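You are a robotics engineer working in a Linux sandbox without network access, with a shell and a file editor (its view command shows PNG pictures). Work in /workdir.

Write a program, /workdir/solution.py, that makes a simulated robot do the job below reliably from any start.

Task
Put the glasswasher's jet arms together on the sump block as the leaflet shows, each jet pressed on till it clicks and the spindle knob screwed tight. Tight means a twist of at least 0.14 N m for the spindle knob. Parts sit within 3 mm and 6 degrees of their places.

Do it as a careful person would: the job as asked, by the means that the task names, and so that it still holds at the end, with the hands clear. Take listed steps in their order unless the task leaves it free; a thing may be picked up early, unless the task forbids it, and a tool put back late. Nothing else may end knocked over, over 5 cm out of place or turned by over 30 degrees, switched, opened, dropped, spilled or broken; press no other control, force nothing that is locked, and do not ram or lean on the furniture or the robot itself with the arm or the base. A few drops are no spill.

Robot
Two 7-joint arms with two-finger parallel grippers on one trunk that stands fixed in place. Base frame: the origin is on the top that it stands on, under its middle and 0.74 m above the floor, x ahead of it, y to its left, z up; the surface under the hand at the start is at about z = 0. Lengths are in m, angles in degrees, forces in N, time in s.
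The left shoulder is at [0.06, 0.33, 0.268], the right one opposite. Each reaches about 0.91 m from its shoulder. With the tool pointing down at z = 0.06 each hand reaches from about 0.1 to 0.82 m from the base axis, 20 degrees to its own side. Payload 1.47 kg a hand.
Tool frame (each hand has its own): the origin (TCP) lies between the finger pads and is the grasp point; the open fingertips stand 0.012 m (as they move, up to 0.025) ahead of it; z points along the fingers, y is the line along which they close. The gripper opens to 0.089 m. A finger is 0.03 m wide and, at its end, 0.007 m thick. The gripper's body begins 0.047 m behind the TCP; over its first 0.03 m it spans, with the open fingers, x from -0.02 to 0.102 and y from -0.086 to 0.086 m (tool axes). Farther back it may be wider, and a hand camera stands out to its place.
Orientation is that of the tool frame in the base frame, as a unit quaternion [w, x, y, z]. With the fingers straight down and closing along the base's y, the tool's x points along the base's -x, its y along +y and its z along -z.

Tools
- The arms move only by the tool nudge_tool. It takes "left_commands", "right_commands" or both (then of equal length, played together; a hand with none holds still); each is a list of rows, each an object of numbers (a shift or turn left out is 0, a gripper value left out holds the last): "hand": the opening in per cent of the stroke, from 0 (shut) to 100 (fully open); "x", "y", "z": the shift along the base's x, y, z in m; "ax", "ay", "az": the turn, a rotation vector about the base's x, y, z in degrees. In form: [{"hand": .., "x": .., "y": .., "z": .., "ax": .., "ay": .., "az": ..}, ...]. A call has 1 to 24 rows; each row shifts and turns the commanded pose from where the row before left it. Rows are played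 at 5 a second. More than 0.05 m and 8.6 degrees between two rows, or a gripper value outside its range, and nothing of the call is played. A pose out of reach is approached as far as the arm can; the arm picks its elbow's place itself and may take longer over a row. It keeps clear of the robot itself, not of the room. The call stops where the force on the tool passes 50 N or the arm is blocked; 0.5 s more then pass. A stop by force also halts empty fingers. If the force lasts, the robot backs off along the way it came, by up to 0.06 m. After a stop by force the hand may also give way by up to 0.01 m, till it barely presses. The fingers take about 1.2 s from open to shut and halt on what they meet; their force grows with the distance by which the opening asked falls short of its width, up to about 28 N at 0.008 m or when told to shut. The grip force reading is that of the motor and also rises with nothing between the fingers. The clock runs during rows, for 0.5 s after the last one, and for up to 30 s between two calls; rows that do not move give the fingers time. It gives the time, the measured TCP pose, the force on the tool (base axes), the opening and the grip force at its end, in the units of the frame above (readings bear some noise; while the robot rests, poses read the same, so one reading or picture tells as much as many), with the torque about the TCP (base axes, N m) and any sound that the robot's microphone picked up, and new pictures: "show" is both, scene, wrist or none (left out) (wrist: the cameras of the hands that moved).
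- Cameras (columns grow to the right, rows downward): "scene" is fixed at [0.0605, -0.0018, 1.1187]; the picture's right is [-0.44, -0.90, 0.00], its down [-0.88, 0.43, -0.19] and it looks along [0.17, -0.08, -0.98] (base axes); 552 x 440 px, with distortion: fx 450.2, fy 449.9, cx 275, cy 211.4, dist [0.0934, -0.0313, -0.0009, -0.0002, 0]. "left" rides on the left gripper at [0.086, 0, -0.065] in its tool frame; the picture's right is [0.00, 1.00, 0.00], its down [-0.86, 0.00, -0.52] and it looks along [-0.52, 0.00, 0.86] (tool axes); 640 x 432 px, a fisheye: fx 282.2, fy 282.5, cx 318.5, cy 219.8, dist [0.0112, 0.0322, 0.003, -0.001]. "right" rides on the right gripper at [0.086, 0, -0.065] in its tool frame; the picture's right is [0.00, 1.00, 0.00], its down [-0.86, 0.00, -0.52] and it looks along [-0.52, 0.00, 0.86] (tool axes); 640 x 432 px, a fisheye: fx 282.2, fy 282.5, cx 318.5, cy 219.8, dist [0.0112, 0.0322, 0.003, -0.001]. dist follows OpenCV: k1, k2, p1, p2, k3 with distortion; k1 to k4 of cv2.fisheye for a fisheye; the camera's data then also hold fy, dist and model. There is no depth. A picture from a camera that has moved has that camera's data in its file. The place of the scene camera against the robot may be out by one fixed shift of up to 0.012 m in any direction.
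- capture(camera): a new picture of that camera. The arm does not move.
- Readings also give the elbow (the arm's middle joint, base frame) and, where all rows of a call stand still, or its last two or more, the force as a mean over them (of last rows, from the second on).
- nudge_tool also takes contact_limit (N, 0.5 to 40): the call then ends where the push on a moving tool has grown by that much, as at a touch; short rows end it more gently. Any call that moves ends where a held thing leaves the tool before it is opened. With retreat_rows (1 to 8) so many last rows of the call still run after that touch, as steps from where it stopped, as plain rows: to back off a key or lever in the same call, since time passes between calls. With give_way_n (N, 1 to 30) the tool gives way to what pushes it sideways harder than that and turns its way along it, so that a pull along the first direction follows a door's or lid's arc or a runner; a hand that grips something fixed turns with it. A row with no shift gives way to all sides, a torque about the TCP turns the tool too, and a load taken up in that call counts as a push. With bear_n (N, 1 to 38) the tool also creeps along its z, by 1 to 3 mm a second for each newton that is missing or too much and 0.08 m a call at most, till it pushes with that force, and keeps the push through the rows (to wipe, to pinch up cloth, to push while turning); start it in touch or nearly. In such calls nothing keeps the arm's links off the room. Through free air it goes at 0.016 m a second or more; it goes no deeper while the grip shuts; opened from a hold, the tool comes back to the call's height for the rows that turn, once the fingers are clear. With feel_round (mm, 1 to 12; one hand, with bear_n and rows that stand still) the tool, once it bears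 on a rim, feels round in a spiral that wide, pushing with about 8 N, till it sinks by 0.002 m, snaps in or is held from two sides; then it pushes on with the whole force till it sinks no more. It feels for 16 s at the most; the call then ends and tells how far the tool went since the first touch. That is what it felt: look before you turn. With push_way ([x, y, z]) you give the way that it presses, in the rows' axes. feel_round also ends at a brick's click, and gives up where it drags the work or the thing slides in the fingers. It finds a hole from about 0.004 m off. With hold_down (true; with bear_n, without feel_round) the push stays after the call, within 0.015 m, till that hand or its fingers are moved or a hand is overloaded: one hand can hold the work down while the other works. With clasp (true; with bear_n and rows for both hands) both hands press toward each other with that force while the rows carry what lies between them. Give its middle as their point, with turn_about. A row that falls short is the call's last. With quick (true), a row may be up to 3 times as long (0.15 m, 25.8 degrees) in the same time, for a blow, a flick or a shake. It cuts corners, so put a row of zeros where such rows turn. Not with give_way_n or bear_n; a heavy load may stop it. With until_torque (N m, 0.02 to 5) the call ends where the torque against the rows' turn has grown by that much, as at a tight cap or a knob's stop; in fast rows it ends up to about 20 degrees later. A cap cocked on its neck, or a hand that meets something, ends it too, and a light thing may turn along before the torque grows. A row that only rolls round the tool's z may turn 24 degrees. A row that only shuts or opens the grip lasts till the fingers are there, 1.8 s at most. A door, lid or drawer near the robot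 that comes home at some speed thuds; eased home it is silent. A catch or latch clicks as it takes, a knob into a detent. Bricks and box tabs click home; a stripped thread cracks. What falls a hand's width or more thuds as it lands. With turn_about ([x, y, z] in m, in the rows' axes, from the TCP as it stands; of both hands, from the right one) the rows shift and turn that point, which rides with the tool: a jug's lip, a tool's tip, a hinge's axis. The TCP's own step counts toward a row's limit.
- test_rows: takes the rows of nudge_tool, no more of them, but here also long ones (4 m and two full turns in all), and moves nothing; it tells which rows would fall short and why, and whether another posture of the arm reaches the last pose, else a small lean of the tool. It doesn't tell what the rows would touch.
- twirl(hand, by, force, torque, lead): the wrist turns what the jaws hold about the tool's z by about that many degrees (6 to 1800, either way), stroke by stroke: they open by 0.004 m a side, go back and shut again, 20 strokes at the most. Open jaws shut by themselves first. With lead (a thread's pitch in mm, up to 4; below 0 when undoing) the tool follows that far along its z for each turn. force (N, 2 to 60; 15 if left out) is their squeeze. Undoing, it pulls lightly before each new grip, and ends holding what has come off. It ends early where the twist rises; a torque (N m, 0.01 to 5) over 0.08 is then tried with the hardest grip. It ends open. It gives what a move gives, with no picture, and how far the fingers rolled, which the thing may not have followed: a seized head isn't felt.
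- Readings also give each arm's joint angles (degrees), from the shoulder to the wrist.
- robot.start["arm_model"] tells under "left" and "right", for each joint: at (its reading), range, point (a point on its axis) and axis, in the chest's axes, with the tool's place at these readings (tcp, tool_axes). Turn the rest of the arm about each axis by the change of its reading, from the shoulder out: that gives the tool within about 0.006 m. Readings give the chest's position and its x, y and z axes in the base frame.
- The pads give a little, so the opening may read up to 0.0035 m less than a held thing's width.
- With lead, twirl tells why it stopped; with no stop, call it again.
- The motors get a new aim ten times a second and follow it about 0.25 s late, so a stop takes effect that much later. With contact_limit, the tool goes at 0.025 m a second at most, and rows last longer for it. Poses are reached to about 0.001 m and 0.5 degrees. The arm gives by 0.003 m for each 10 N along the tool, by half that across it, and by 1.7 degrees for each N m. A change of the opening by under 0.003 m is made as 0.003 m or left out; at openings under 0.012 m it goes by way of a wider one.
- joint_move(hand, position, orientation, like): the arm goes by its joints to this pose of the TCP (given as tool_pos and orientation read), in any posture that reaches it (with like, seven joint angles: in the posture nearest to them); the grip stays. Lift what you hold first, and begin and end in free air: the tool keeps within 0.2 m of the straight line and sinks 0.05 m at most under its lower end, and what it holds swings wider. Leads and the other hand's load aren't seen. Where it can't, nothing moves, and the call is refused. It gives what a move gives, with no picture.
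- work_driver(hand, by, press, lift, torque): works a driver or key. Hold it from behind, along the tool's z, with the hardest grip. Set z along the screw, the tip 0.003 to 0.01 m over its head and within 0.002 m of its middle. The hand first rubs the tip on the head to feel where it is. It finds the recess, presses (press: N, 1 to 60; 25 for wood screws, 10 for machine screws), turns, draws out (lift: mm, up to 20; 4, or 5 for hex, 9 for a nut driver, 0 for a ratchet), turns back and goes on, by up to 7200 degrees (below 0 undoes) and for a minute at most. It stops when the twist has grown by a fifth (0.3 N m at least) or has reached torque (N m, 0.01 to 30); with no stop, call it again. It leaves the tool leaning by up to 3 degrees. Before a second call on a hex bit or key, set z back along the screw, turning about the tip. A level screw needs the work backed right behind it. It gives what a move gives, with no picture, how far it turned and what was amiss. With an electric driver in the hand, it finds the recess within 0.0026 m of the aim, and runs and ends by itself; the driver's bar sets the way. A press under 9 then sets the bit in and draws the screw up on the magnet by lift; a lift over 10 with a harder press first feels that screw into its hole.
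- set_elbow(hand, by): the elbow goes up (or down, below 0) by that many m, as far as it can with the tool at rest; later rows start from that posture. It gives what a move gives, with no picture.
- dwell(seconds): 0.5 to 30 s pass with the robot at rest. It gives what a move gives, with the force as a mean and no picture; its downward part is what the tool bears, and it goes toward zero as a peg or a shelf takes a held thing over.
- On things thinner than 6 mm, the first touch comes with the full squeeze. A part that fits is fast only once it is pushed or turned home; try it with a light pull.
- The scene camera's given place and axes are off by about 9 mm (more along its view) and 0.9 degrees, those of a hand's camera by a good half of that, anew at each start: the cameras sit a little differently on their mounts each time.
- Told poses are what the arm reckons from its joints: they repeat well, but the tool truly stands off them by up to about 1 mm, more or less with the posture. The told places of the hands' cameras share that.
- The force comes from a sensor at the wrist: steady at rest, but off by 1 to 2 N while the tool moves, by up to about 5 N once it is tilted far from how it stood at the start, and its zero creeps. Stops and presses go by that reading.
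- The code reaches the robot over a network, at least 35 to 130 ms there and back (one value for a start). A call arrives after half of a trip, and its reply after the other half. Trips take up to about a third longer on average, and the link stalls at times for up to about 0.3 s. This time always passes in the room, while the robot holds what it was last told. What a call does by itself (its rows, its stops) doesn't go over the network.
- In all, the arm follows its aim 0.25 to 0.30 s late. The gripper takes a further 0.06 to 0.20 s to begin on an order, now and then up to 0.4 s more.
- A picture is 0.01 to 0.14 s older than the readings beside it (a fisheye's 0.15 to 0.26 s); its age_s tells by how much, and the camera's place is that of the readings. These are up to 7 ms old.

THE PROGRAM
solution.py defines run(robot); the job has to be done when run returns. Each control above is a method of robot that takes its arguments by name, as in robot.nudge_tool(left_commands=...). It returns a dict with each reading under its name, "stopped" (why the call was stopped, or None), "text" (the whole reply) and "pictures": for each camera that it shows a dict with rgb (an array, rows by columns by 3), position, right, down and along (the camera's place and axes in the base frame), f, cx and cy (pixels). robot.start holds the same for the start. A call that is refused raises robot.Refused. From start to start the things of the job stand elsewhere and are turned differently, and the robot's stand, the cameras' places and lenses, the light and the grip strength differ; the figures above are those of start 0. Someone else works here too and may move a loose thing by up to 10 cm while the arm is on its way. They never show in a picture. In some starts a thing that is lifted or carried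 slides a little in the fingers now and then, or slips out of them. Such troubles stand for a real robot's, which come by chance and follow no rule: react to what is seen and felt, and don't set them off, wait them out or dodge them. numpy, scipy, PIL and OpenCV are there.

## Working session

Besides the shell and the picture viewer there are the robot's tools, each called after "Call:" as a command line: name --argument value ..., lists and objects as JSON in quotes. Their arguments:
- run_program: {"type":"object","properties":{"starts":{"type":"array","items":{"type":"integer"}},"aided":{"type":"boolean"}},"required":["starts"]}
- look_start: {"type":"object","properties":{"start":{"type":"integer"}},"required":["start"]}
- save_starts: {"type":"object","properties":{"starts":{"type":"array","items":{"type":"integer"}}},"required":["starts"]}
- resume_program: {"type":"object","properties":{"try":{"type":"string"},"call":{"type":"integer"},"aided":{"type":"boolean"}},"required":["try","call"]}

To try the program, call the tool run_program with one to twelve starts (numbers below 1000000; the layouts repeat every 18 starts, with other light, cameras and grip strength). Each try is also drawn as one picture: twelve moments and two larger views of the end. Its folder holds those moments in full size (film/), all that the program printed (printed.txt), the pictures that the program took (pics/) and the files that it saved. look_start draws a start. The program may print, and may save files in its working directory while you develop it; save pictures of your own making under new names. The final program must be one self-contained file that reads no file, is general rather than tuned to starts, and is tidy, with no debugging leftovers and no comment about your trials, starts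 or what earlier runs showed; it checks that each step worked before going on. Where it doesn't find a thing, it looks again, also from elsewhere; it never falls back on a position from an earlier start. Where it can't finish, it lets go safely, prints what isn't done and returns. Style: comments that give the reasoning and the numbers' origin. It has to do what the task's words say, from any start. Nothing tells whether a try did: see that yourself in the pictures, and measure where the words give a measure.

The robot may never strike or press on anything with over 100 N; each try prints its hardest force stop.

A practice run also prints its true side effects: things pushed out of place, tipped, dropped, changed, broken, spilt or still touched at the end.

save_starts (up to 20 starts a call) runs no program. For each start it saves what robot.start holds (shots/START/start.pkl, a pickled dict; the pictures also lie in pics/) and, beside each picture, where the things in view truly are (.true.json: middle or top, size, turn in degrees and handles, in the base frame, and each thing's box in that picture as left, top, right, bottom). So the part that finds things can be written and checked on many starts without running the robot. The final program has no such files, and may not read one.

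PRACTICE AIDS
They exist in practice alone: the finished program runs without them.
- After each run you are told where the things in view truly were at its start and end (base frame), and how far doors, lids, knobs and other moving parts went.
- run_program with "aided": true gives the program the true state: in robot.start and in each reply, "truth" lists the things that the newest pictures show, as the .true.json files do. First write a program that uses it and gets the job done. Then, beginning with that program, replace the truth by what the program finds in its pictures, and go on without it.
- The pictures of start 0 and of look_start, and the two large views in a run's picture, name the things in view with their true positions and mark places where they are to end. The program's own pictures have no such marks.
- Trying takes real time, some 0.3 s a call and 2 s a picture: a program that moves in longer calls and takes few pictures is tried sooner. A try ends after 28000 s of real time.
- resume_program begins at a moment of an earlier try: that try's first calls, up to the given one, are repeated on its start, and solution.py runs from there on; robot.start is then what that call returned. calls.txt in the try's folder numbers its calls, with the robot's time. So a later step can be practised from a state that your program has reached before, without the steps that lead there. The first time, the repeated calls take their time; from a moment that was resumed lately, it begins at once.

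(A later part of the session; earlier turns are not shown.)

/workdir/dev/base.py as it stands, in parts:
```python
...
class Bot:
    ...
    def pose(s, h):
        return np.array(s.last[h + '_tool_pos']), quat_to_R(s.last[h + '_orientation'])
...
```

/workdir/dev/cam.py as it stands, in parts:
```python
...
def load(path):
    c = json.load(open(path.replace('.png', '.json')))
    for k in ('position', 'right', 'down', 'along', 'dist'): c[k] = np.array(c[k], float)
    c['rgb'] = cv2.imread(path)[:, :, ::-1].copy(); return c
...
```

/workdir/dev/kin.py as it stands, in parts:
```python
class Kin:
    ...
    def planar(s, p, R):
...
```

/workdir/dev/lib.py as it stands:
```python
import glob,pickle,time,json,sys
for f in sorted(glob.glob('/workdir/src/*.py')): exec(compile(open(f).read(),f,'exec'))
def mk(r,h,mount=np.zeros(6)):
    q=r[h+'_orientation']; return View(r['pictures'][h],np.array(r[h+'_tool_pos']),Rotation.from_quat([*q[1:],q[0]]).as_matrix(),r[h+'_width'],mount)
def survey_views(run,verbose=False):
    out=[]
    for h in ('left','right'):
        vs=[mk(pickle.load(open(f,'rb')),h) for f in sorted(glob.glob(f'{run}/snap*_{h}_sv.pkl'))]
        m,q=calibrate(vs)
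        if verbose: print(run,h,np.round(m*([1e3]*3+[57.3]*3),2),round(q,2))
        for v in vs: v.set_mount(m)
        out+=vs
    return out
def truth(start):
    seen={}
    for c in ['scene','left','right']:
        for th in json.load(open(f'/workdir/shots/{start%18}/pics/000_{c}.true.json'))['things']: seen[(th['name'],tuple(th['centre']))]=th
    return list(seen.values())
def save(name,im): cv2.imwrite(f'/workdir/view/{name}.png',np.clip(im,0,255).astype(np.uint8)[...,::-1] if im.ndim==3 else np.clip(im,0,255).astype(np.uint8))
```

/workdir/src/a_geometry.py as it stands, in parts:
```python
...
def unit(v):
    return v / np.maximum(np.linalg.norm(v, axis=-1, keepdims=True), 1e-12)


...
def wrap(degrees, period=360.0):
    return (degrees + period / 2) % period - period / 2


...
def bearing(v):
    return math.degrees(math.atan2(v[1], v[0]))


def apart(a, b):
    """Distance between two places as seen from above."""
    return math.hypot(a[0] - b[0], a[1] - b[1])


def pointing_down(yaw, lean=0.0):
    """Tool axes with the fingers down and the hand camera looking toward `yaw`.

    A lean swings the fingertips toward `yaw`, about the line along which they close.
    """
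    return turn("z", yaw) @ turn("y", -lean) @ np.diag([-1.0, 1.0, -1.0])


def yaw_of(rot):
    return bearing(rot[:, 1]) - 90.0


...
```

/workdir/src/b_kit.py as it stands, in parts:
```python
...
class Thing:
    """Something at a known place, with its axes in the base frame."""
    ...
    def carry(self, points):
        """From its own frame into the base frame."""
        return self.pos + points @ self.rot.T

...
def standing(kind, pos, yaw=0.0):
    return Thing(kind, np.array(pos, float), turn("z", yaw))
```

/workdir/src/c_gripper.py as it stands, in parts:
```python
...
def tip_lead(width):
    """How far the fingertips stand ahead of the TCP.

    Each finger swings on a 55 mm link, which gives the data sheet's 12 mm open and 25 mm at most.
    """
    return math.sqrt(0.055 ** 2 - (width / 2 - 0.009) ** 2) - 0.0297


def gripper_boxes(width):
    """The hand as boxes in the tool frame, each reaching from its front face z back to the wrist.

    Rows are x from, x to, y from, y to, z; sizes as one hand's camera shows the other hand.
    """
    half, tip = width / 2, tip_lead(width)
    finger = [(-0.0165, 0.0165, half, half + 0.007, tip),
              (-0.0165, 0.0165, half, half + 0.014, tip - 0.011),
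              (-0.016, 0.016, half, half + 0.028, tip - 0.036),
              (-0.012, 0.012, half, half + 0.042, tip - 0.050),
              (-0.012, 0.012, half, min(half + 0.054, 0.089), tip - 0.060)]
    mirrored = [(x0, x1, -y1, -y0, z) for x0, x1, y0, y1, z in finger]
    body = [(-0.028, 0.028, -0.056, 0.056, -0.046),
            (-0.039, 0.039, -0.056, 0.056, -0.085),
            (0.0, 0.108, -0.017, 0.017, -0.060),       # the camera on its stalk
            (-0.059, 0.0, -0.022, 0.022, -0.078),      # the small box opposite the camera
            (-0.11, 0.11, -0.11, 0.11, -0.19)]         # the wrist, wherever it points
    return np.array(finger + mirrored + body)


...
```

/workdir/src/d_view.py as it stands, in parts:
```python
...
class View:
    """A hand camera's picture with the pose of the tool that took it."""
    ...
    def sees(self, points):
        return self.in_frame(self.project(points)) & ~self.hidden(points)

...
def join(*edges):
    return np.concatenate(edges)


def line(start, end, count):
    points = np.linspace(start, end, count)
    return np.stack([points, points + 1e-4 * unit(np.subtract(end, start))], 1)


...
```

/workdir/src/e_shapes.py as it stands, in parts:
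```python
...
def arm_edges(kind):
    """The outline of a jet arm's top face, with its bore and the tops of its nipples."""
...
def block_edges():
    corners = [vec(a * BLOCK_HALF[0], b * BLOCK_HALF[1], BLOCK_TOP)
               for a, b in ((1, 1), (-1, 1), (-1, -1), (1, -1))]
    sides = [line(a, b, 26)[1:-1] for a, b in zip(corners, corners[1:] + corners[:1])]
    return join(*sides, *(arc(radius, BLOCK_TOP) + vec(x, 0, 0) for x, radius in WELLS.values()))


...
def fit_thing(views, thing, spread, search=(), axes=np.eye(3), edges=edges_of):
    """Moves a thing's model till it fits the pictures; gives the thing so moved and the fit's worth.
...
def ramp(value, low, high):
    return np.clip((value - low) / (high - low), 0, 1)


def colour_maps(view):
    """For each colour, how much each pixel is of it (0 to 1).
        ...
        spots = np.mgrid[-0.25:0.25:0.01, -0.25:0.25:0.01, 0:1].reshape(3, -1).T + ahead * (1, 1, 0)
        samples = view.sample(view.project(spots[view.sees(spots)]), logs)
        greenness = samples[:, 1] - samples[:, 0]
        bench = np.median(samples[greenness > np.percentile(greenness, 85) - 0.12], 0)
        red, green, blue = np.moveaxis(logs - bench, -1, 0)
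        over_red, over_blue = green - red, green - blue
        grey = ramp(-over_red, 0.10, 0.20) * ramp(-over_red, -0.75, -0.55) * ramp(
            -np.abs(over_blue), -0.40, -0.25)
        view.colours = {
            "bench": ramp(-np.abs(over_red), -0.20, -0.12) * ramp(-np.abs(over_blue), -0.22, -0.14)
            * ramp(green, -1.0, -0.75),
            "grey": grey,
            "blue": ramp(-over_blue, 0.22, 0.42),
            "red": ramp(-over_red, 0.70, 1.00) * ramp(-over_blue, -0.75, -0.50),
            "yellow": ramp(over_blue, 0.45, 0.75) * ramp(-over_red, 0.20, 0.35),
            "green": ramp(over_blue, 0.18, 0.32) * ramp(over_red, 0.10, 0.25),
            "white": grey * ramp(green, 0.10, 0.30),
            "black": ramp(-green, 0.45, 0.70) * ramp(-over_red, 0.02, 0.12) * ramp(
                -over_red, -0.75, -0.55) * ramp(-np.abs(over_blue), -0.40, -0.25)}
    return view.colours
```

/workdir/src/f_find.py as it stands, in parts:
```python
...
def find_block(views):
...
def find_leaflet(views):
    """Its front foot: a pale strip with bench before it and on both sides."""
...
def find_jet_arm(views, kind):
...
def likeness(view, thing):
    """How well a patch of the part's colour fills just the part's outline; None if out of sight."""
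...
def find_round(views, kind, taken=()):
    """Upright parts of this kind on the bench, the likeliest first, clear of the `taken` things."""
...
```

View /workdir/view/black.png

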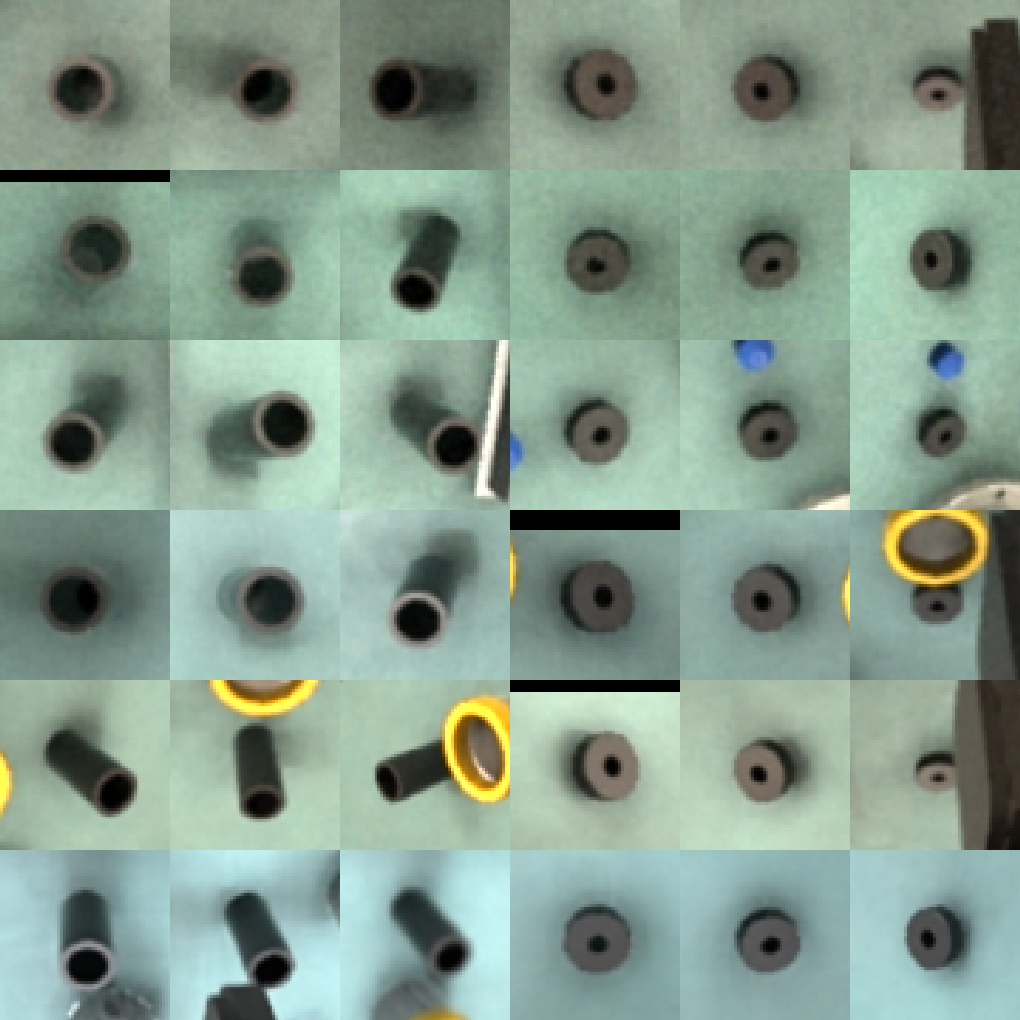

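```bash
cd /workdir; python - <<'E'
import re
s=open('src/e_shapes.py').read()
old=s[s.index('        view.colours = {\n'):s.index('    return view.colours')]
new='''        mat = ramp(-np.abs(over_red), -0.20, -0.12) * ramp(-np.abs(over_blue), -0.22, -0.14)
        lit = (mat * ramp(green, -1.0, -0.75)).astype(np.float32)
        # Black plastic is glossy and mirrors the green, so it is told by being darker than the
        # bench right around it.
        shade = green - cv2.blur(lit * green, (61, 61)) / (cv2.blur(lit, (61, 61)) + 0.02)
        dull = ramp(-np.abs(over_red + 0.1), -0.45, -0.30) * ramp(-np.abs(over_blue), -0.35, -0.22)
        view.colours = {
            "bench": lit,
            "grey": grey,
            "blue": ramp(-over_blue, 0.22, 0.42),
            "red": ramp(-over_red, 0.70, 1.00) * ramp(-over_blue, -0.75, -0.50),
            "yellow": ramp(over_blue, 0.45, 0.75) * ramp(-over_red, 0.20, 0.35),
            "green": ramp(over_blue, 0.18, 0.32) * ramp(over_red, 0.10, 0.25),
            "white": grey * ramp(green, 0.10, 0.30),
            "black": np.maximum(dull * ramp(-shade, 0.40, 0.60), grey * ramp(-shade, 0.15, 0.30))}
'''
s=s.replace(old,new); open('src/e_shapes.py','w').write(s)
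E
cat > dev/t_black2.py <<'E'
exec(open('dev/lib.py').read())
for run in sorted(glob.glob('runs/006_*')):
    vs=survey_views(run); T=truth(int(run.split('start')[1])); t0=time.time()
    blk=find_block(vs); lf=find_leaflet(vs)
    taken=[blk,lf]; out=[]
    def err(th):
        c=[t for t in T if t['name']==th.kind.name]; t=min(c,key=lambda t:apart(t['centre'],th.pos)); return '%.0f'%(1e3*apart(t['centre'],th.pos))
    for k in (WASH_ARM,RINSE_ARM): taken.append(find_jet_arm(vs,k))
    for k in ROUND_KINDS:
        f=find_round(vs,k,taken)
        if k.colour=='black':
            o=[]
            for s,t in f:
                close=sorted([v for v in vs if v.sees(t.pos[None])[0]],key=lambda v:apart(v.pos,t.pos))[:3]
                t2,w=fit_thing(close,t,(.003,.003,0,0,0,0),((0,.01,.002),(1,.01,.002)))
                sc=[x for v in close if (x:=likeness(v,t2)) is not None]
                o.append('%.2f/%s -> w%.2f l%.2f/%s;'%(s,err(t),w,np.mean(sc) if sc else 0,err(t2)))
            print(run[-7:],k.name,' '.join(o))
        else: taken+=[t for s,t in f[:k.count]]
    save('blk_'+run[-2:],np.vstack([np.hstack([v.rgb*1.3,np.dstack([colour_maps(v)['black']*255]*3)]) for v in vs[6:9]]))
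E
python dev/t_black2.py
```

```text
start19 overflow pipe 0.89/2 -> w0.66 l0.77/1; 0.58/130 -> w0.37 l0.50/124;
start19 spindle knob 0.91/1 -> w0.54 l0.90/1; 0.57/133 -> w0.34 l0.59/136;
start21 overflow pipe 0.89/2 -> w0.66 l0.70/0; 0.55/354 -> w0.35 l0.43/356;
start21 spindle knob 0.95/2 -> w0.66 l0.92/1; 0.50/371 -> w0.38 l0.56/377;
start22 overflow pipe 0.84/3 -> w0.65 l0.76/1; 0.45/220 -> w0.22 l0.50/229;
start22 spindle knob 0.90/1 -> w0.63 l0.90/1; 0.50/238 -> w0.33 l0.47/236;
start28 overflow pipe 0.90/1 -> w0.73 l0.71/1; 0.51/219 -> w0.31 l0.48/216;
start28 spindle knob 0.90/1 -> w0.67 l0.77/1; 0.56/236 -> w0.38 l0.50/237;
start31 overflow pipe 0.90/2 -> w0.67 l0.88/3; 0.59/328 -> w0.24 l0.58/322;
start31 spindle knob 0.94/1 -> w0.78 l0.90/1;
start34 overflow pipe 0.73/2 -> w0.60 l0.59/1; 0.59/363 -> w0.21 l0.52/370;
start34 spindle knob 0.94/1 -> w0.78 l0.93/1; 0.45/378 -> w0.30 l0.39/374;
```

```bash
cd /workdir; cat > dev/t.py <<'E'
exec(open('dev/lib.py').read())
from scipy.spatial.transform import Rotation as Rot
exec(open('dev/kin.py').read())
for s in range(18):
    st=pickle.load(open(f'shots/{s}/start.pkl','rb'))
    K={h:Kin(st,h) for h in ('left','right')}
    T=truth(s)
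    o=[]
    for t in T:
        for h in K:
            d=apart(t['centre'],K[h].pt[1])
            if d<0.225: o.append('%s(%.2f,%.2f) %s %.3f'%(t['name'][:4],*t['centre'][:2],h[0],d))
        if apart(t['centre'],(0,0))<0.15: o.append('%s mast %.3f'%(t['name'][:4],apart(t['centre'],(0,0))))
    print(s,K['left'].pt[1].round(3),K['right'].pt[1].round(3),'; '.join(o))
print(st['arm_model']['right'])
E
python dev/t.py
```

```text
0 [0.06  0.33  0.268] [ 0.06  -0.33   0.268] blue(0.23,0.21) l 0.209; blue mast 0.106; red (0.22,-0.39) r 0.174; spin(0.15,-0.20) r 0.157
1 [0.06  0.33  0.268] [ 0.06  -0.33   0.268] spac(0.24,-0.32) r 0.182; blue(0.22,-0.22) r 0.192; blue(0.21,0.18) l 0.214; blue(0.08,-0.14) r 0.192; red (0.13,-0.18) r 0.165; spin(0.17,-0.44) r 0.158
2 [0.06  0.33  0.268] [ 0.06  -0.33   0.268] filt(0.21,-0.34) r 0.155; slip(0.16,0.20) l 0.161; slip mast 0.117; blue(0.19,-0.15) r 0.216; red (0.22,-0.41) r 0.179
3 [0.06  0.33  0.268] [ 0.06  -0.33   0.268] filt(0.27,-0.35) r 0.214; slip(0.26,0.25) l 0.215; blue mast 0.128; blue(0.17,-0.14) r 0.219; blue(0.22,-0.25) r 0.178; blue(0.11,0.14) l 0.195; red  mast 0.138
4 [0.06  0.33  0.268] [ 0.06  -0.33   0.268] spac(0.22,-0.41) r 0.180; rins(0.26,0.29) l 0.203; blue(0.13,-0.12) r 0.225; blue(0.21,-0.25) r 0.168; red (0.21,-0.47) r 0.206; spin(0.16,-0.26) r 0.124
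5 [0.06  0.33  0.268] [ 0.06  -0.33   0.268] filt(0.17,-0.20) r 0.170; slip(0.11,0.12) l 0.218; blue mast 0.149; red (0.12,-0.17) r 0.176; spin(0.19,-0.40) r 0.153
6 [0.06  0.33  0.268] [ 0.06  -0.33   0.268] red (0.12,-0.27) r 0.091
7 [0.06  0.33  0.268] [ 0.06  -0.33   0.268] over(0.18,-0.24) r 0.153; slip(0.12,-0.14) r 0.203; blue(0.11,0.12) l 0.211; blue mast 0.100
8 [0.06  0.33  0.268] [ 0.06  -0.33   0.268] slip(0.26,0.23) l 0.221; spac(0.12,-0.41) r 0.096; blue(0.18,-0.32) r 0.123; blue mast 0.089; blue(0.28,0.34) l 0.225
9 [0.06  0.33  0.268] [ 0.06  -0.33   0.268] filt(0.12,-0.12) r 0.216; slip(0.24,0.33) l 0.176; red (0.19,-0.42) r 0.159; red (0.28,-0.33) r 0.219
10 [0.06  0.33  0.268] [ 0.06  -0.33   0.268] filt(0.25,-0.44) r 0.216; slip mast 0.133; slip(0.11,0.22) l 0.119; rins(0.23,0.29) l 0.170; blue(0.06,-0.17) r 0.163; red (0.12,-0.12) r 0.212; spin(0.17,-0.44) r 0.158
11 [0.06  0.33  0.268] [ 0.06  -0.33   0.268] spac(0.15,-0.39) r 0.111; blue(0.24,-0.32) r 0.178; blue(0.17,0.30) l 0.113; blue(0.17,-0.22) r 0.151; blue(0.18,0.22) l 0.166
12 [0.06  0.33  0.268] [ 0.06  -0.33   0.268] over(0.23,-0.44) r 0.202; slip(0.16,0.14) l 0.218; red (0.16,-0.14) r 0.218; spin(0.16,-0.28) r 0.110
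13 [0.06  0.33  0.268] [ 0.06  -0.33   0.268] blue(0.15,-0.30) r 0.100; red (0.20,-0.48) r 0.205; spin(0.10,-0.46) r 0.132
14 [0.06  0.33  0.268] [ 0.06  -0.33   0.268] spac(0.25,-0.35) r 0.193; rins(0.20,0.28) l 0.154; blue(0.12,-0.15) r 0.194; blue(0.21,-0.26) r 0.170
15 [0.06  0.33  0.268] [ 0.06  -0.33   0.268] filt(0.13,-0.14) r 0.207; spac(0.17,-0.29) r 0.119; blue(0.16,-0.21) r 0.157; red (0.21,-0.34) r 0.156
16 [0.06  0.33  0.268] [ 0.06  -0.33   0.268] filt(0.14,-0.17) r 0.180; rins(0.10,0.19) l 0.145; red (0.19,-0.44) r 0.175
17 [0.06  0.33  0.268] [ 0.06  -0.33   0.268] filt(0.19,-0.26) r 0.150; spac(0.17,-0.42) r 0.146; rins(0.14,0.17) l 0.176; blue(0.21,-0.17) r 0.219; blue(0.07,-0.13) r 0.202; blue mast 0.146
{'at': [-48.57, -36.64, 19.84, 127.79, 11.71, 87.29, 147.04], 'range': [[-175.0, 175.0], [-116.0, 118.0], [-175.0, 175.0], [-3.0, 181.0], [-175.0, 175.0], [-95.0, 178.0], [-175.0, 175.0]], 'point': [[0.06, -0.33, 0.0], [0.06, -0.33, 0.0], [-0.0557, -0.1989, 0.2351], [-0.0161, -0.2168, 0.2646], [0.2824, -0.3919, 0.324], [0.2824, -0.3919, 0.324], [0.3461, -0.4333, 0.2269]], 'axis': [[0.0, 0.0, 1.0], [0.7498, 0.6617, 0.0], [-0.3949, 0.4475, 0.8024], [0.5252, 0.8266, -0.2025], [0.8377, -0.544, -0.048], [0.5446, 0.8387, 0.0001], [-0.0006, 0.0005, -1.0]], 'slides': [False, False, False, False, False, False, False], 'tcp': [0.346, -0.4332, 0.0771], 'tool_axes': [[-1.0, 0.0007, 0.0006], [0.0007, 1.0, 0.0005], [-0.0006, 0.0005, -1.0]]}
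```

```bash
cd /workdir; cat > dev/t.py <<'E'
exec(open('dev/lib.py').read())
from scipy.spatial.transform import Rotation as Rot
exec(open('dev/kin.py').read())
st=pickle.load(open(f'shots/0/start.pkl','rb'))
K=Kin(st,'right'); sh=K.pt[1]
for lean in (0,10,20,30):
  print('lean',lean)
  for z in (0.025,0.06,0.1,0.15,0.2,0.25,0.3,0.35):
    ok=[]
    for r in np.arange(0.06,0.8,0.01):
        q=K.planar(vec(sh[0]+r,sh[1],z),pointing_down(180,lean))
        if q is not None and abs(q[2])<0.1 and abs(q[4])<0.1: ok.append((r,np.degrees(q)))
    print('  z',z,'r %.2f'%ok[0][0],ok[0][1].round(),'%.2f'%ok[-1][0],ok[-1][1].round())
E
python dev/t.py
```

```text
lean 0
  z 0.025 r 0.24 [  0. -16.   0. 175.   0.  21.  -0.] 0.72 [-0. 72. -0. 37.  0. 71. -0.]
  z 0.06 r 0.23 [ -0. -30.   0. 176.   0.  34.  -0.] 0.72 [-0. 70. -0. 35.  0. 75. -0.]
  z 0.1 r 0.21 [ -0. -47.   0. 177.  -0.  50.  -0.] 0.72 [-0. 71. -0. 26.  0. 83. -0.]
  z 0.15 r 0.17 [ -0. -70.   0. 176.  -0.  74.  -0.] 0.71 [-0. 63. -0. 32.  0. 85. -0.]
  z 0.2 r 0.06 [   0. -107.    0.  172.   -0.  114.   -0.] 0.70 [-0. 63. -0. 24.  0. 93. -0.]
  z 0.25 r 0.06 [  0. -97.   0. 163.  -0. 114.  -0.] 0.68 [-0. 53. -0. 34.  0. 93. -0.]
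  z 0.3 r 0.06 [  0. -88.   0. 153.  -0. 116.  -0.] 0.66 [-0. 50. -0. 32.  0. 99. -0.]
  z 0.35 r 0.06 [  0. -81.   0. 143.  -0. 118.  -0.] 0.63 [ -0.  42.  -0.  37.   0. 102.  -0.]
lean 10
  z 0.025 r 0.19 [ -0. -21.   0. 176.   0.  34.  -0.] 0.68 [-0. 75. -0. 29.  0. 86. -0.]
  z 0.06 r 0.18 [ -0. -35.   0. 177.  -0.  48.  -0.] 0.67 [-0. 65. -0. 42.  0. 83. -0.]
  z 0.1 r 0.16 [ -0. -51.   0. 177.  -0.  64.  -0.] 0.67 [-0. 64. -0. 37.  0. 89. -0.]
  z 0.15 r 0.11 [ -0. -76.   0. 176.  -0.  90.  -0.] 0.66 [-0. 59. -0. 38.  0. 93. -0.]
  z 0.2 r 0.06 [  0. -91.   0. 170.  -0. 111.  -0.] 0.65 [-0. 57. -0. 34.  0. 99. -0.]
  z 0.25 r 0.06 [  0. -84.   0. 161.  -0. 114.  -0.] 0.63 [ -0.  50.  -0.  37.   0. 102.  -0.]
  z 0.3 r 0.06 [  0. -78.   0. 151.  -0. 117.  -0.] 0.61 [ -0.  47.  -0.  34.   0. 109.  -0.]
  z 0.35 r 0.06 [  0. -72.   0. 140.  -0. 121.  -0.] 0.58 [ -0.  40.  -0.  37.   0. 112.  -0.]
lean 20
  z 0.025 r 0.15 [ -0. -20.   0. 175.   0.  45.  -0.] 0.63 [-0. 70. -0. 38.  0. 91. -0.]
  z 0.06 r 0.14 [ -0. -33.   0. 176.  -0.  58.  -0.] 0.63 [-0. 69. -0. 36.  0. 96. -0.]
  z 0.1 r 0.12 [ -0. -50.   0. 176.  -0.  74.  -0.] 0.62 [-0. 61. -0. 43.  0. 96. -0.]
  z 0.15 r 0.06 [ -0. -79.   0. 176.  -0. 102.  -0.] 0.62 [ -0.  64.  -0.  29.   0. 107.  -0.]
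  z 0.2 r 0.06 [  0. -76.   0. 168.  -0. 108.  -0.] 0.60 [ -0.  53.  -0.  40.   0. 106.  -0.]
  z 0.25 r 0.06 [  0. -72.   0. 158.  -0. 114.  -0.] 0.59 [ -0.  57.  -0.  25.   0. 118.  -0.]
  z 0.3 r 0.06 [  0. -68.   0. 149.  -0. 119.  -0.] 0.56 [ -0.  44.  -0.  40.   0. 116.  -0.]
  z 0.35 r 0.06 [  0. -63.   0. 139.  -0. 125.  -0.] 0.54 [ -0.  48.  -0.  24.   0. 128.  -0.]
lean 30
  z 0.025 r 0.10 [ -0. -19.   0. 176.  -0.  53.  -0.] 0.59 [ -0.  75.  -0.  30.   0. 105.  -0.]
  z 0.06 r 0.10 [ -0. -30.   0. 175.  -0.  65.  -0.] 0.59 [ -0.  75.  -0.  24.   0. 110.  -0.]
  z 0.1 r 0.08 [ -0. -47.   0. 176.  -0.  81.  -0.] 0.58 [ -0.  64.  -0.  38.   0. 108.  -0.]
  z 0.15 r 0.06 [ -0. -60.   0. 172.  -0.  98.  -0.] 0.57 [ -0.  59.  -0.  40.   0. 111.  -0.]
  z 0.2 r 0.06 [ -0. -62.   0. 165.  -0. 107.  -0.] 0.56 [ -0.  56.  -0.  37.   0. 118.  -0.]
  z 0.25 r 0.06 [  0. -61.   0. 156.  -0. 115.  -0.] 0.54 [ -0.  49.  -0.  40.   0. 121.  -0.]
  z 0.3 r 0.06 [  0. -59.   0. 147.  -0. 121.  -0.] 0.52 [ -0.  46.  -0.  38.   0. 126.  -0.]
  z 0.35 r 0.06 [  0. -55.   0. 137.  -0. 128.  -0.] 0.49 [ -0.  39.  -0.  41.  -0. 130.  -0.]
```

```bash
cd /workdir; python - <<'E'
exec(open('dev/lib.py').read())
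vs=survey_views('runs/006_start19')
save('a',np.hstack([vs[3].rgb*1.4,vs[8].rgb*1.4]))
E
```

```text
(no output)
```

View /workdir/view/a.png

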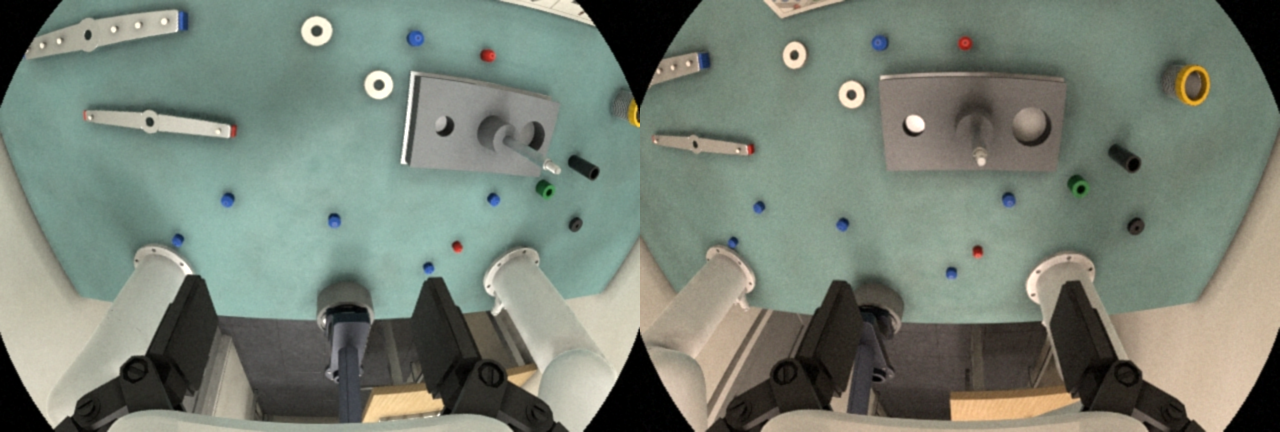

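```bash
cd /workdir; cat > src/g_hand.py <<'E'
# ------------------------------------------------------------------------------------- hands

class Kinematics:
    """One arm's joints, from the model that the robot gives at the start."""

    def __init__(self, start, side):
        model = start["arm_model"][side]
        axes, origin = np.array(start["chest axes"], float).T, np.array(start["chest position"])
        self.at, self.limits = np.radians(model["at"]), np.radians(model["range"])
        self.points = np.array(model["point"]) @ axes.T + origin
        self.axes = unit(np.array(model["axis"]) @ axes.T)
        self.tcp = axes @ model["tcp"] + origin
        self.tool = Rotation.from_matrix(axes @ np.array(model["tool_axes"]).T).as_matrix()
        self.shoulder = self.points[1]

    def forward(self, joints):
        """The tool's place and axes, and each joint's point and axis."""
        rot, shift, points, axes = np.eye(3), np.zeros(3), [], []
        turns = Rotation.from_rotvec(self.axes * (joints - self.at)[:, None]).as_matrix()
        for point, axis, turned in zip(self.points, self.axes, turns):
            points.append(rot @ point + shift)
            axes.append(rot @ axis)
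            rot = rot @ turned
            shift = points[-1] - rot @ point
        return rot @ self.tcp + shift, rot @ self.tool, np.array(points), np.array(axes)

    def solve(self, pos, rot):
        """Joint angles for a pose, with the elbow above the arm as its own control likes it."""
        joints = np.radians([0.0, -20, 0, 130, 0, 65, 0])
        swing = bearing(pos - self.shoulder) - bearing(self.forward(joints)[0] - self.shoulder)
        joints[0] = math.radians(wrap(swing)) * np.sign(self.axes[0, 2])
        _, tool, _, axes = self.forward(joints)
        joints[6] = np.clip(Rotation.from_matrix(rot @ tool.T).as_rotvec() @ axes[6], -3, 3)
        # Near the end of the wrist's roll the arm would make up for it by swinging its elbow.
        low, high = self.limits.T + np.outer((1, -1), np.radians([4, 4, 4, 3, 4, 4, 18]))
        for _ in range(30):
            tcp, tool, points, axes = self.forward(joints)
            miss = np.r_[pos - tcp, 0.2 * Rotation.from_matrix(rot @ tool.T).as_rotvec()]
            if np.linalg.norm(miss) < 2e-4:
                upright = (np.abs(joints[[2, 4]]) < math.radians(45)).all()
                return joints if upright and (joints > low).all() and (joints < high).all() else None
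            slopes = np.vstack([np.cross(axes, tcp - points).T, 0.2 * axes.T])
            step = slopes.T @ np.linalg.solve(slopes @ slopes.T + 1e-4 * np.eye(6), miss)
            joints = joints + step * min(1, 0.3 / np.abs(step).max())
        return None


class Hand:
    """An arm with its gripper and camera."""

    def __init__(self, robot, side):
        self.robot, self.side = robot, side
        self.arm = Kinematics(robot.start, side)
        self.mount = np.zeros(6)
        self.load = None        # what it holds, as a Thing in the tool frame
        self.note(robot.start)

    def note(self, reply):
        self.reply = reply
        self.pos = np.array(reply[self.side + "_tool_pos"])
        w, x, y, z = reply[self.side + "_orientation"]
        self.rot = Rotation.from_quat([x, y, z, w]).as_matrix()
        self.width = reply[self.side + "_width"]
        self.force = np.array(reply[self.side + "_contact_force"])
        self.joints = np.radians(reply[self.side + "_joint angles"])
        return reply

    def play(self, rows, **options):
        """Plays rows; tells whether they ran to their end."""
        for first in range(0, len(rows), 24):
            commands = {self.side + "_commands": rows[first:first + 24]}
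            if self.note(self.robot.nudge_tool(**commands, **options))["stopped"]:
                return False
        return True

    def rows(self, *poses, step=0.04):
        """Rows from where the tool is through the poses, within the limits of 0.05 m and 8.6 deg."""
        rows, here = [], (self.pos, self.rot)
        for pos, rot in poses:
            shift = pos - here[0]
            spin = Rotation.from_matrix(rot @ here[1].T).as_rotvec(degrees=True)
            count = math.ceil(max(np.linalg.norm(shift) / step, np.linalg.norm(spin) / 8, 1e-6))
            rows += [dict(zip(("x", "y", "z", "ax", "ay", "az"),
                              (vec(shift, spin) / count).tolist()))] * count
            here = pos, rot
        return rows

    def reaches(self, *poses):
        """Whether the robot itself would follow straight lines through the poses."""
        rows = self.rows(*poses, step=0.3)[:24]
        return "fall short" not in self.robot.test_rows(**{self.side + "_commands": rows})["text"]

    def move(self, pos, rot=None, step=0.04, **options):
        return self.play(self.rows((pos, self.rot if rot is None else rot), step=step), **options)

    def set_opening(self, width):
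        self.play([{"hand": float(np.clip(100 * width / STROKE, 0, 100))}])

    def swing(self, joints):
        """Goes to a posture by the joints; tells whether it got there."""
        pos, rot = self.arm.forward(joints)[:2]
        x, y, z, w = Rotation.from_matrix(rot).as_quat().tolist()
        try:
            return not self.note(self.robot.joint_move(
                hand=self.side, position=pos.tolist(), orientation=[w, x, y, z],
                like=np.degrees(joints).tolist()))["stopped"]
        except self.robot.Refused:
            return False

    def look(self):
        # A still row first, since the fisheye's picture is up to 0.26 s old.
        self.play([{}])
        picture = self.robot.capture(camera=self.side)["pictures"][self.side]
        return View(picture, self.pos, self.rot, self.width, self.mount)

    def held(self):
        """Its load in the base frame."""
        return Thing(self.load.kind, self.pos + self.rot @ self.load.pos, self.rot @ self.load.rot)

    def hold(self, thing):
        self.load = Thing(thing.kind, (thing.pos - self.pos) @ self.rot, self.rot.T @ thing.rot)


E
cat > dev/wrap.py <<'E'


# ---- development wrapper: logs calls, keeps pictures with their poses
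import sys as _sys, pickle as _pickle, time as _time, traceback as _tb
class _Proxy:
    def __init__(s, robot):
        s._r = robot; s.start = robot.start; s.Refused = robot.Refused; s.n = 0; s.last = robot.start; s.shots = 0; s.truth = None
    def __getattr__(s, name):
        f = getattr(s._r, name)
        def call(**kw):
            s.n += 1
            h = kw.get('hand') or kw.get('camera') or ('left' if 'left_commands' in kw else 'right')
            short = {k: v for k, v in kw.items() if not k.endswith('commands') and k not in ('hand', 'orientation', 'camera', 'like')}
            if 'position' in short: short['position'] = np.round(short['position'], 3).tolist()
            rows = kw.get(h + '_commands')
            if rows is not None:
                tot = {k: round(sum(r.get(k, 0) for r in rows) * (1000 if len(k) == 1 else 1), 1) for k in ('x', 'y', 'z', 'ax', 'ay', 'az')}
                short['rows'] = '%d %s' % (len(rows), ' '.join('%s%+g' % kv for kv in tot.items() if kv[1])) + ''.join(' hand=%.0f' % r['hand'] for r in rows if 'hand' in r)
            try: r = f(**kw)
            except s.Refused as e:
                print('  #%d %s %s %s REFUSED %s' % (s.n, name, h, short, e)); raise
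            if name == 'capture':
                d = {k: v for k, v in s.last.items() if k not in ('pictures', 'arm_model')}; d['pictures'] = r['pictures']; d['truth'] = s.truth = r.get('truth')
                _pickle.dump(d, open('snap_%03d_%s.pkl' % (s.n, h), 'wb')); print('  #%d capture %s' % (s.n, h))
            elif name == 'test_rows':
                if 'fall short' in r['text']: print('  #%d test_rows %s %s: %s' % (s.n, h, short, r['text'][:300]))
            else:
                s.last = r
                extra = {k: v for k, v in r.items() if not k.startswith(('left_', 'right_', 'chest')) and k not in ('text', 'pictures', 'time_s', 'stopped', 'truth', 'taken')}
                print('  #%d %s %s %s -> %s F%s T%s w%.1f g%.0f t%.0f %s %s' % (s.n, name.split('_')[0], h[0], short, np.round(np.array(r[h + '_tool_pos']) * 1000, 1).tolist(), r[h + '_contact_force'], np.round(r[h + '_torque'], 2).tolist(), r[h + '_width'] * 1000, r[h + '_grasp_force'], r['time_s'], r['stopped'] or '', extra or ''))
                if VERBOSE and (name in ('twirl',) or 'feel_round' in kw or 'bear_n' in kw): print('     TEXT', r['text'])
            _sys.stdout.flush()
            return r
        return call
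VERBOSE = False
_inner = run
def run(robot):
    out = _sys.stdout; _sys.stdout = open('log.txt', 'w'); t0 = _time.process_time()
    try: _inner(_Proxy(robot))
    except Exception:
        _tb.print_exc(file=_sys.stdout); print('CRASH', _tb.format_exc()[-600:], file=out)
    print('cpu %.0f' % (_time.process_time() - t0)); _sys.stdout.flush(); _sys.stdout = out
E
cat > dev/build.sh <<'E'
#!/bin/bash
# build.sh [extra dev files]: concatenates the sources (and dev files) into solution.py
cd /workdir; cat src/*.py "$@" > solution.py; python -m py_compile solution.py && wc -l solution.py
E
chmod +x dev/build.sh
```

```text
(no output)
```

```bash
cd /workdir; python - <<'E'
s=open('src/c_gripper.py').read()
s=s.replace('''            (-0.11, 0.11, -0.11, 0.11, -0.19)]         # the wrist, wherever it points''','''            (-0.048, 0.048, -0.048, 0.048, -0.15)]     # the wrist''')
open('src/c_gripper.py','w').write(s)
E
cat > src/h_room.py <<'E'
# ---------------------------------------------------------------------------- keeping clear
# What is in the way is kept as balls, rows of (x, y, z, radius); most are bare points.

def balls(points, radius=0.0):
    points = np.reshape(points, (-1, 3))
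    return np.c_[points, np.full(len(points), radius)]


def surface(thing):
    """Points on a thing, close enough together that no finger gets between them."""
    kind = thing.kind
    if isinstance(kind, Round):
        radii, heights = np.array(kind.profile, float).T / 1000
        levels = np.union1d(heights, np.arange(0, kind.height, 0.012))
        edges = join(*(arc(np.interp(z, heights, radii), z, count=24) for z in levels))
    elif isinstance(kind, JetArm):
        tip = vec(kind.reach + CAP_LENGTH, kind.half_widths[1], kind.height)
        edges = join(arm_edges(kind), *(line(tip * (a, -1, 1), tip * (a, 1, 1), 5) for a in (-1, 1)))
    elif kind == "block":
        edges = join(block_edges(), block_edges() * (1.06, 1.11, 0.15), arc(0.021, BOSS_TOP),
                     *(arc(0.006, z, count=8) for z in np.arange(SPINDLE_TOP, BOSS_TOP, -0.01)))
    else:
        half = vec(0, LEAFLET_WIDTH / 2, 0)
        slope = np.linspace(vec(0, 0, 0.004), vec(LEAFLET_DEPTH, 0, LEAFLET_HEIGHT), 40)
        edges = join(*(line(at - half, at + half, 36) for at in slope))
    return balls(thing.carry(edges[:, 0]))


def fixtures(hands, bench):
    """The walls at the bench's edges, the camera mast and the arms' own bases."""
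    far, right, left = bench
    corners = [vec(-0.1, right, 0), vec(far, right, 0), vec(far, left, 0), vec(-0.1, left, 0)]
    found = [balls(line(a + z * UP, b + z * UP, int(apart(a, b) / 0.025))[:, 0])
             for a, b in zip(corners, corners[1:]) for z in np.arange(0.02, 0.7, 0.04)]
    # Sizes as the hand cameras show them: (foot radius, foot height, radius, height).
    posts = [(np.zeros(3), 0.05, 0.05, 0.035, 0.8)]
    posts += [(hand.arm.shoulder * (1, 1, 0), 0.064, 0.008, 0.047, 0.3) for hand in hands]
    for pos, foot, foot_height, radius, height in posts:
        found += [balls(pos + arc(foot, foot_height, count=60)[:, 0]),
                  balls(pos + np.arange(0, height, 0.02)[:, None] * UP, radius)]
    return np.vstack(found)


def load_box(load):
    points = surface(load)[:, :3]
    low, high = points.min(0), points.max(0)
    return [(low[0], high[0], low[1], high[1], high[2])]


def clearance(obstacles, pos, rot, boxes):
    """The least distance between boxes in the tool frame and the obstacles, up to 5 cm."""
    local = (obstacles[:, :3] - pos) @ rot
    near = (np.abs(local[:, :2]) < 0.22).all(1) & (local[:, 2] > -0.3) & (local[:, 2] < 0.15)
    x, y, z = local[near].T[:, :, None]
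    x0, x1, y0, y1, front = np.transpose(boxes)
    gaps = np.maximum([np.maximum(x0 - x, x - x1), np.maximum(y0 - y, y - y1), z - front], 0)
    return (np.linalg.norm(gaps, axis=0) - obstacles[near, 3:]).min(initial=0.05)


def links(arm, joints):
    """Balls along an arm from its elbow to its wrist; its tubes and joints are 0.11 m thick."""
    points = arm.forward(joints)[2]
    return balls([np.linspace(points[a], points[b], 6) for a, b in ((3, 5), (5, 6))], 0.055)


def arm_clearance(obstacles, arm, joints):
    high = obstacles[obstacles[:, 2] > 0.1]
    own = links(arm, joints)
    gaps = np.linalg.norm(high[:, None, :3] - own[:, :3], axis=-1) - high[:, 3:] - own[:, 3]
    # The arm is bound to stand close to its own base, and keeps clear of that by itself.
    return gaps[np.hypot(*(high[:, :2] - arm.shoulder[:2]).T) > 0.01].min()


def resting_arm(hand):
    """The other arm as an obstacle, with its gripper and camera."""
    gripper = [hand.pos + hand.rot @ vec(x, 0, z) for x, z in ((0, -0.02), (0, -0.1), (0.06, -0.08))]
    return np.vstack([links(hand.arm, hand.joints), balls(gripper, 0.075)])


def lowest(pos, rot, boxes):
    """The height of the boxes' lowest corner."""
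    x0, x1, y0, y1, front = np.transpose(boxes)
    corners = np.array([(x, y, front) for x in (x0, x1) for y in (y0, y1)])
    return pos[2] + np.einsum("i,cib->cb", rot[2], corners).min()


# A swing by the joints may sink 5 cm; from this height it still clears the spindle with the
# longest load. The lower ones are for the edge of an arm's reach.
TRAVEL_HEIGHTS = (0.29, 0.25, 0.22)


@dataclass
class Approach:
    """A way for a hand to come straight along its own axis down to a pose."""
    hand: Hand
    pos: np.ndarray
    rot: np.ndarray
    posture: np.ndarray     # the joints at travel height
    room: float

    def back(self, rise):
        """The place on the way in that lies so much higher."""
        return self.pos + self.rot[:, 2] * rise / self.rot[2, 2]


def approaches(hand, poses, boxes, obstacles, least=0.002):
    """The poses that a hand can come down to, the best first.

    `poses` are (place, axes, penalty); a penalty of 1 weighs as much as 1 mm less room.
    """
    rated = []
    for pos, rot, penalty in poses:
        room = clearance(obstacles, pos, rot, boxes)
        if room >= least and lowest(pos, rot, boxes[10:15]) > 0.01:
            # The wrist is in the middle of its range when the camera looks back at the shoulder.
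            roll = abs(wrap(yaw_of(rot) - bearing(hand.arm.shoulder - pos)))
            rated.append((penalty + roll / 60 - 1000 * min(room, 0.012), pos, rot, room))
    for _, pos, rot, room in sorted(rated, key=lambda entry: entry[0]):
        joints = hand.arm.solve(pos, rot)
        if joints is None or arm_clearance(obstacles, hand.arm, joints) < 0.005:
            continue
        for height in TRAVEL_HEIGHTS:
            top = pos + rot[:, 2] * (height - pos[2]) / rot[2, 2]
            posture = hand.arm.solve(top, rot)
            if posture is not None and clearance(obstacles, top, rot, boxes) >= least:
                yield Approach(hand, pos, rot, posture, room)
                break


def grip_pose(part, yaw, lean=0.0):
    """Where the tool has to stand to hold a part by its sides."""
    rot = pointing_down(yaw, lean)
    # A leaning finger comes down on one corner, so the part is taken nearer to that corner.
    offset = 0.014 * np.clip(lean / 35, -1, 1)
    rise = part.kind.grip + (0.0165 - abs(offset)) * abs(math.sin(math.radians(lean)))
    return part.pos + rise * UP - rot @ vec(offset, 0, tip_lead(2 * part.kind.radius)), rot


E
cat > dev/t_plan.py <<'E'
exec(open('dev/lib.py').read())
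class R: pass
KINDS={k.name:k for k in ROUND_KINDS+(WASH_ARM,RINSE_ARM)}
BL={}
def world(s):
    r=R(); r.start=pickle.load(open(f'shots/{s}/start.pkl','rb'))
    T=truth(s); parts=[standing(KINDS[t['name']],[*t['centre'][:2],0],t['yaw']) for t in T if t['name'] in KINDS]
    return r,parts
if __name__=='__main__':
  for s in range(18):
    r,parts=world(s); hands=[Hand(r,h) for h in ('left','right')]
    bp={6:(0.325,-0.217),10:(0.224,-0.167),13:(0.273,-0.319)}.get(s,(0.325,-0.168))
    blk=standing('block',[*bp,0],-90); lf=standing('leaflet',[0.5,-0.17,0],0)
    fx=np.vstack([fixtures(hands,(0.72,-0.74,0.64)),surface(blk)])
    o=[]; t0=time.time()
    for p in parts:
        obs=np.vstack([fx]+[surface(q) for q in parts if q is not p]); res=[]
        for lean in (0,8,15,22,28,33):
            for h in hands:
                yaws=range(0,360,10) if isinstance(p.kind,Round) else (p.yaw,p.yaw+180)
                a=next(approaches(h,[(*grip_pose(p,y,lean),0) for y in yaws],gripper_boxes(2*p.kind.radius+0.012),obs),None)
                if a: res.append('%s%d/%.0f'%(h.side[0],lean,a.room*1e3))
            if res: break
        if not res or lean>0 or max(int(x.split('/')[1]) for x in res)<8: o.append('%s(%.2f,%.2f) %s'%(p.kind.name[:4],*p.pos[:2],' '.join(res) or 'NONE'))
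    print(s,'; '.join(o),'t=%.0f'%(time.time()-t0))
E
python dev/t_plan.py
```

```text
0 red (0.22,-0.39) l8/45 t=2
1 blue(0.08,-0.14) r8/20; spin(0.17,-0.44) l15/23 r15/50 t=2
2 red (0.22,-0.41) l15/13 r15/12 t=1
3 filt(0.27,-0.35) l8/25 r8/33 t=2
4 over(0.30,-0.07) l0/4 r0/4; spac(0.22,-0.41) l15/34 r15/27; blue(0.36,-0.05) l0/3 r0/3; blue(0.41,-0.08) l0/6 r0/6; red (0.21,-0.47) r8/24 t=2
5 spin(0.19,-0.40) l8/30 t=2
6 red (0.12,-0.27) l15/6 t=1
7 blue(0.09,-0.05) r0/6 t=1
8 spac(0.12,-0.41) r33/17; blue(0.04,-0.08) r8/5; blue(0.28,0.34) l8/42 r8/32 t=2
9 red (0.19,-0.42) l15/42 r15/48; red (0.28,-0.33) l8/20 r8/20 t=2
10 filt(0.25,-0.44) r8/38; slip(0.11,0.22) r8/12; blue(0.06,-0.17) r15/27; spin(0.17,-0.44) r15/9 t=2
11 wash(0.39,0.27) l0/2 r0/2; spac(0.15,-0.39) l15/9; rins(0.34,0.26) l22/3 r22/3; blue(0.17,0.30) r0/6 t=1
12 over(0.23,-0.44) r8/50; spin(0.16,-0.28) l0/4 t=1
13 blue(0.15,-0.30) l8/6; red (0.20,-0.48) r8/21; spin(0.10,-0.46) r22/47 t=2
14 spac(0.25,-0.35) l8/42 r8/32 t=2
15 red (0.37,-0.20) NONE t=1
16 rins(0.10,0.19) r8/45; red (0.19,-0.44) r15/50 t=2
17 slip(0.37,-0.10) NONE; spac(0.17,-0.42) l15/26; blue(0.24,-0.11) l0/7 r0/7; blue(0.32,-0.08) NONE; blue(0.07,-0.13) r8/22 t=2
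```

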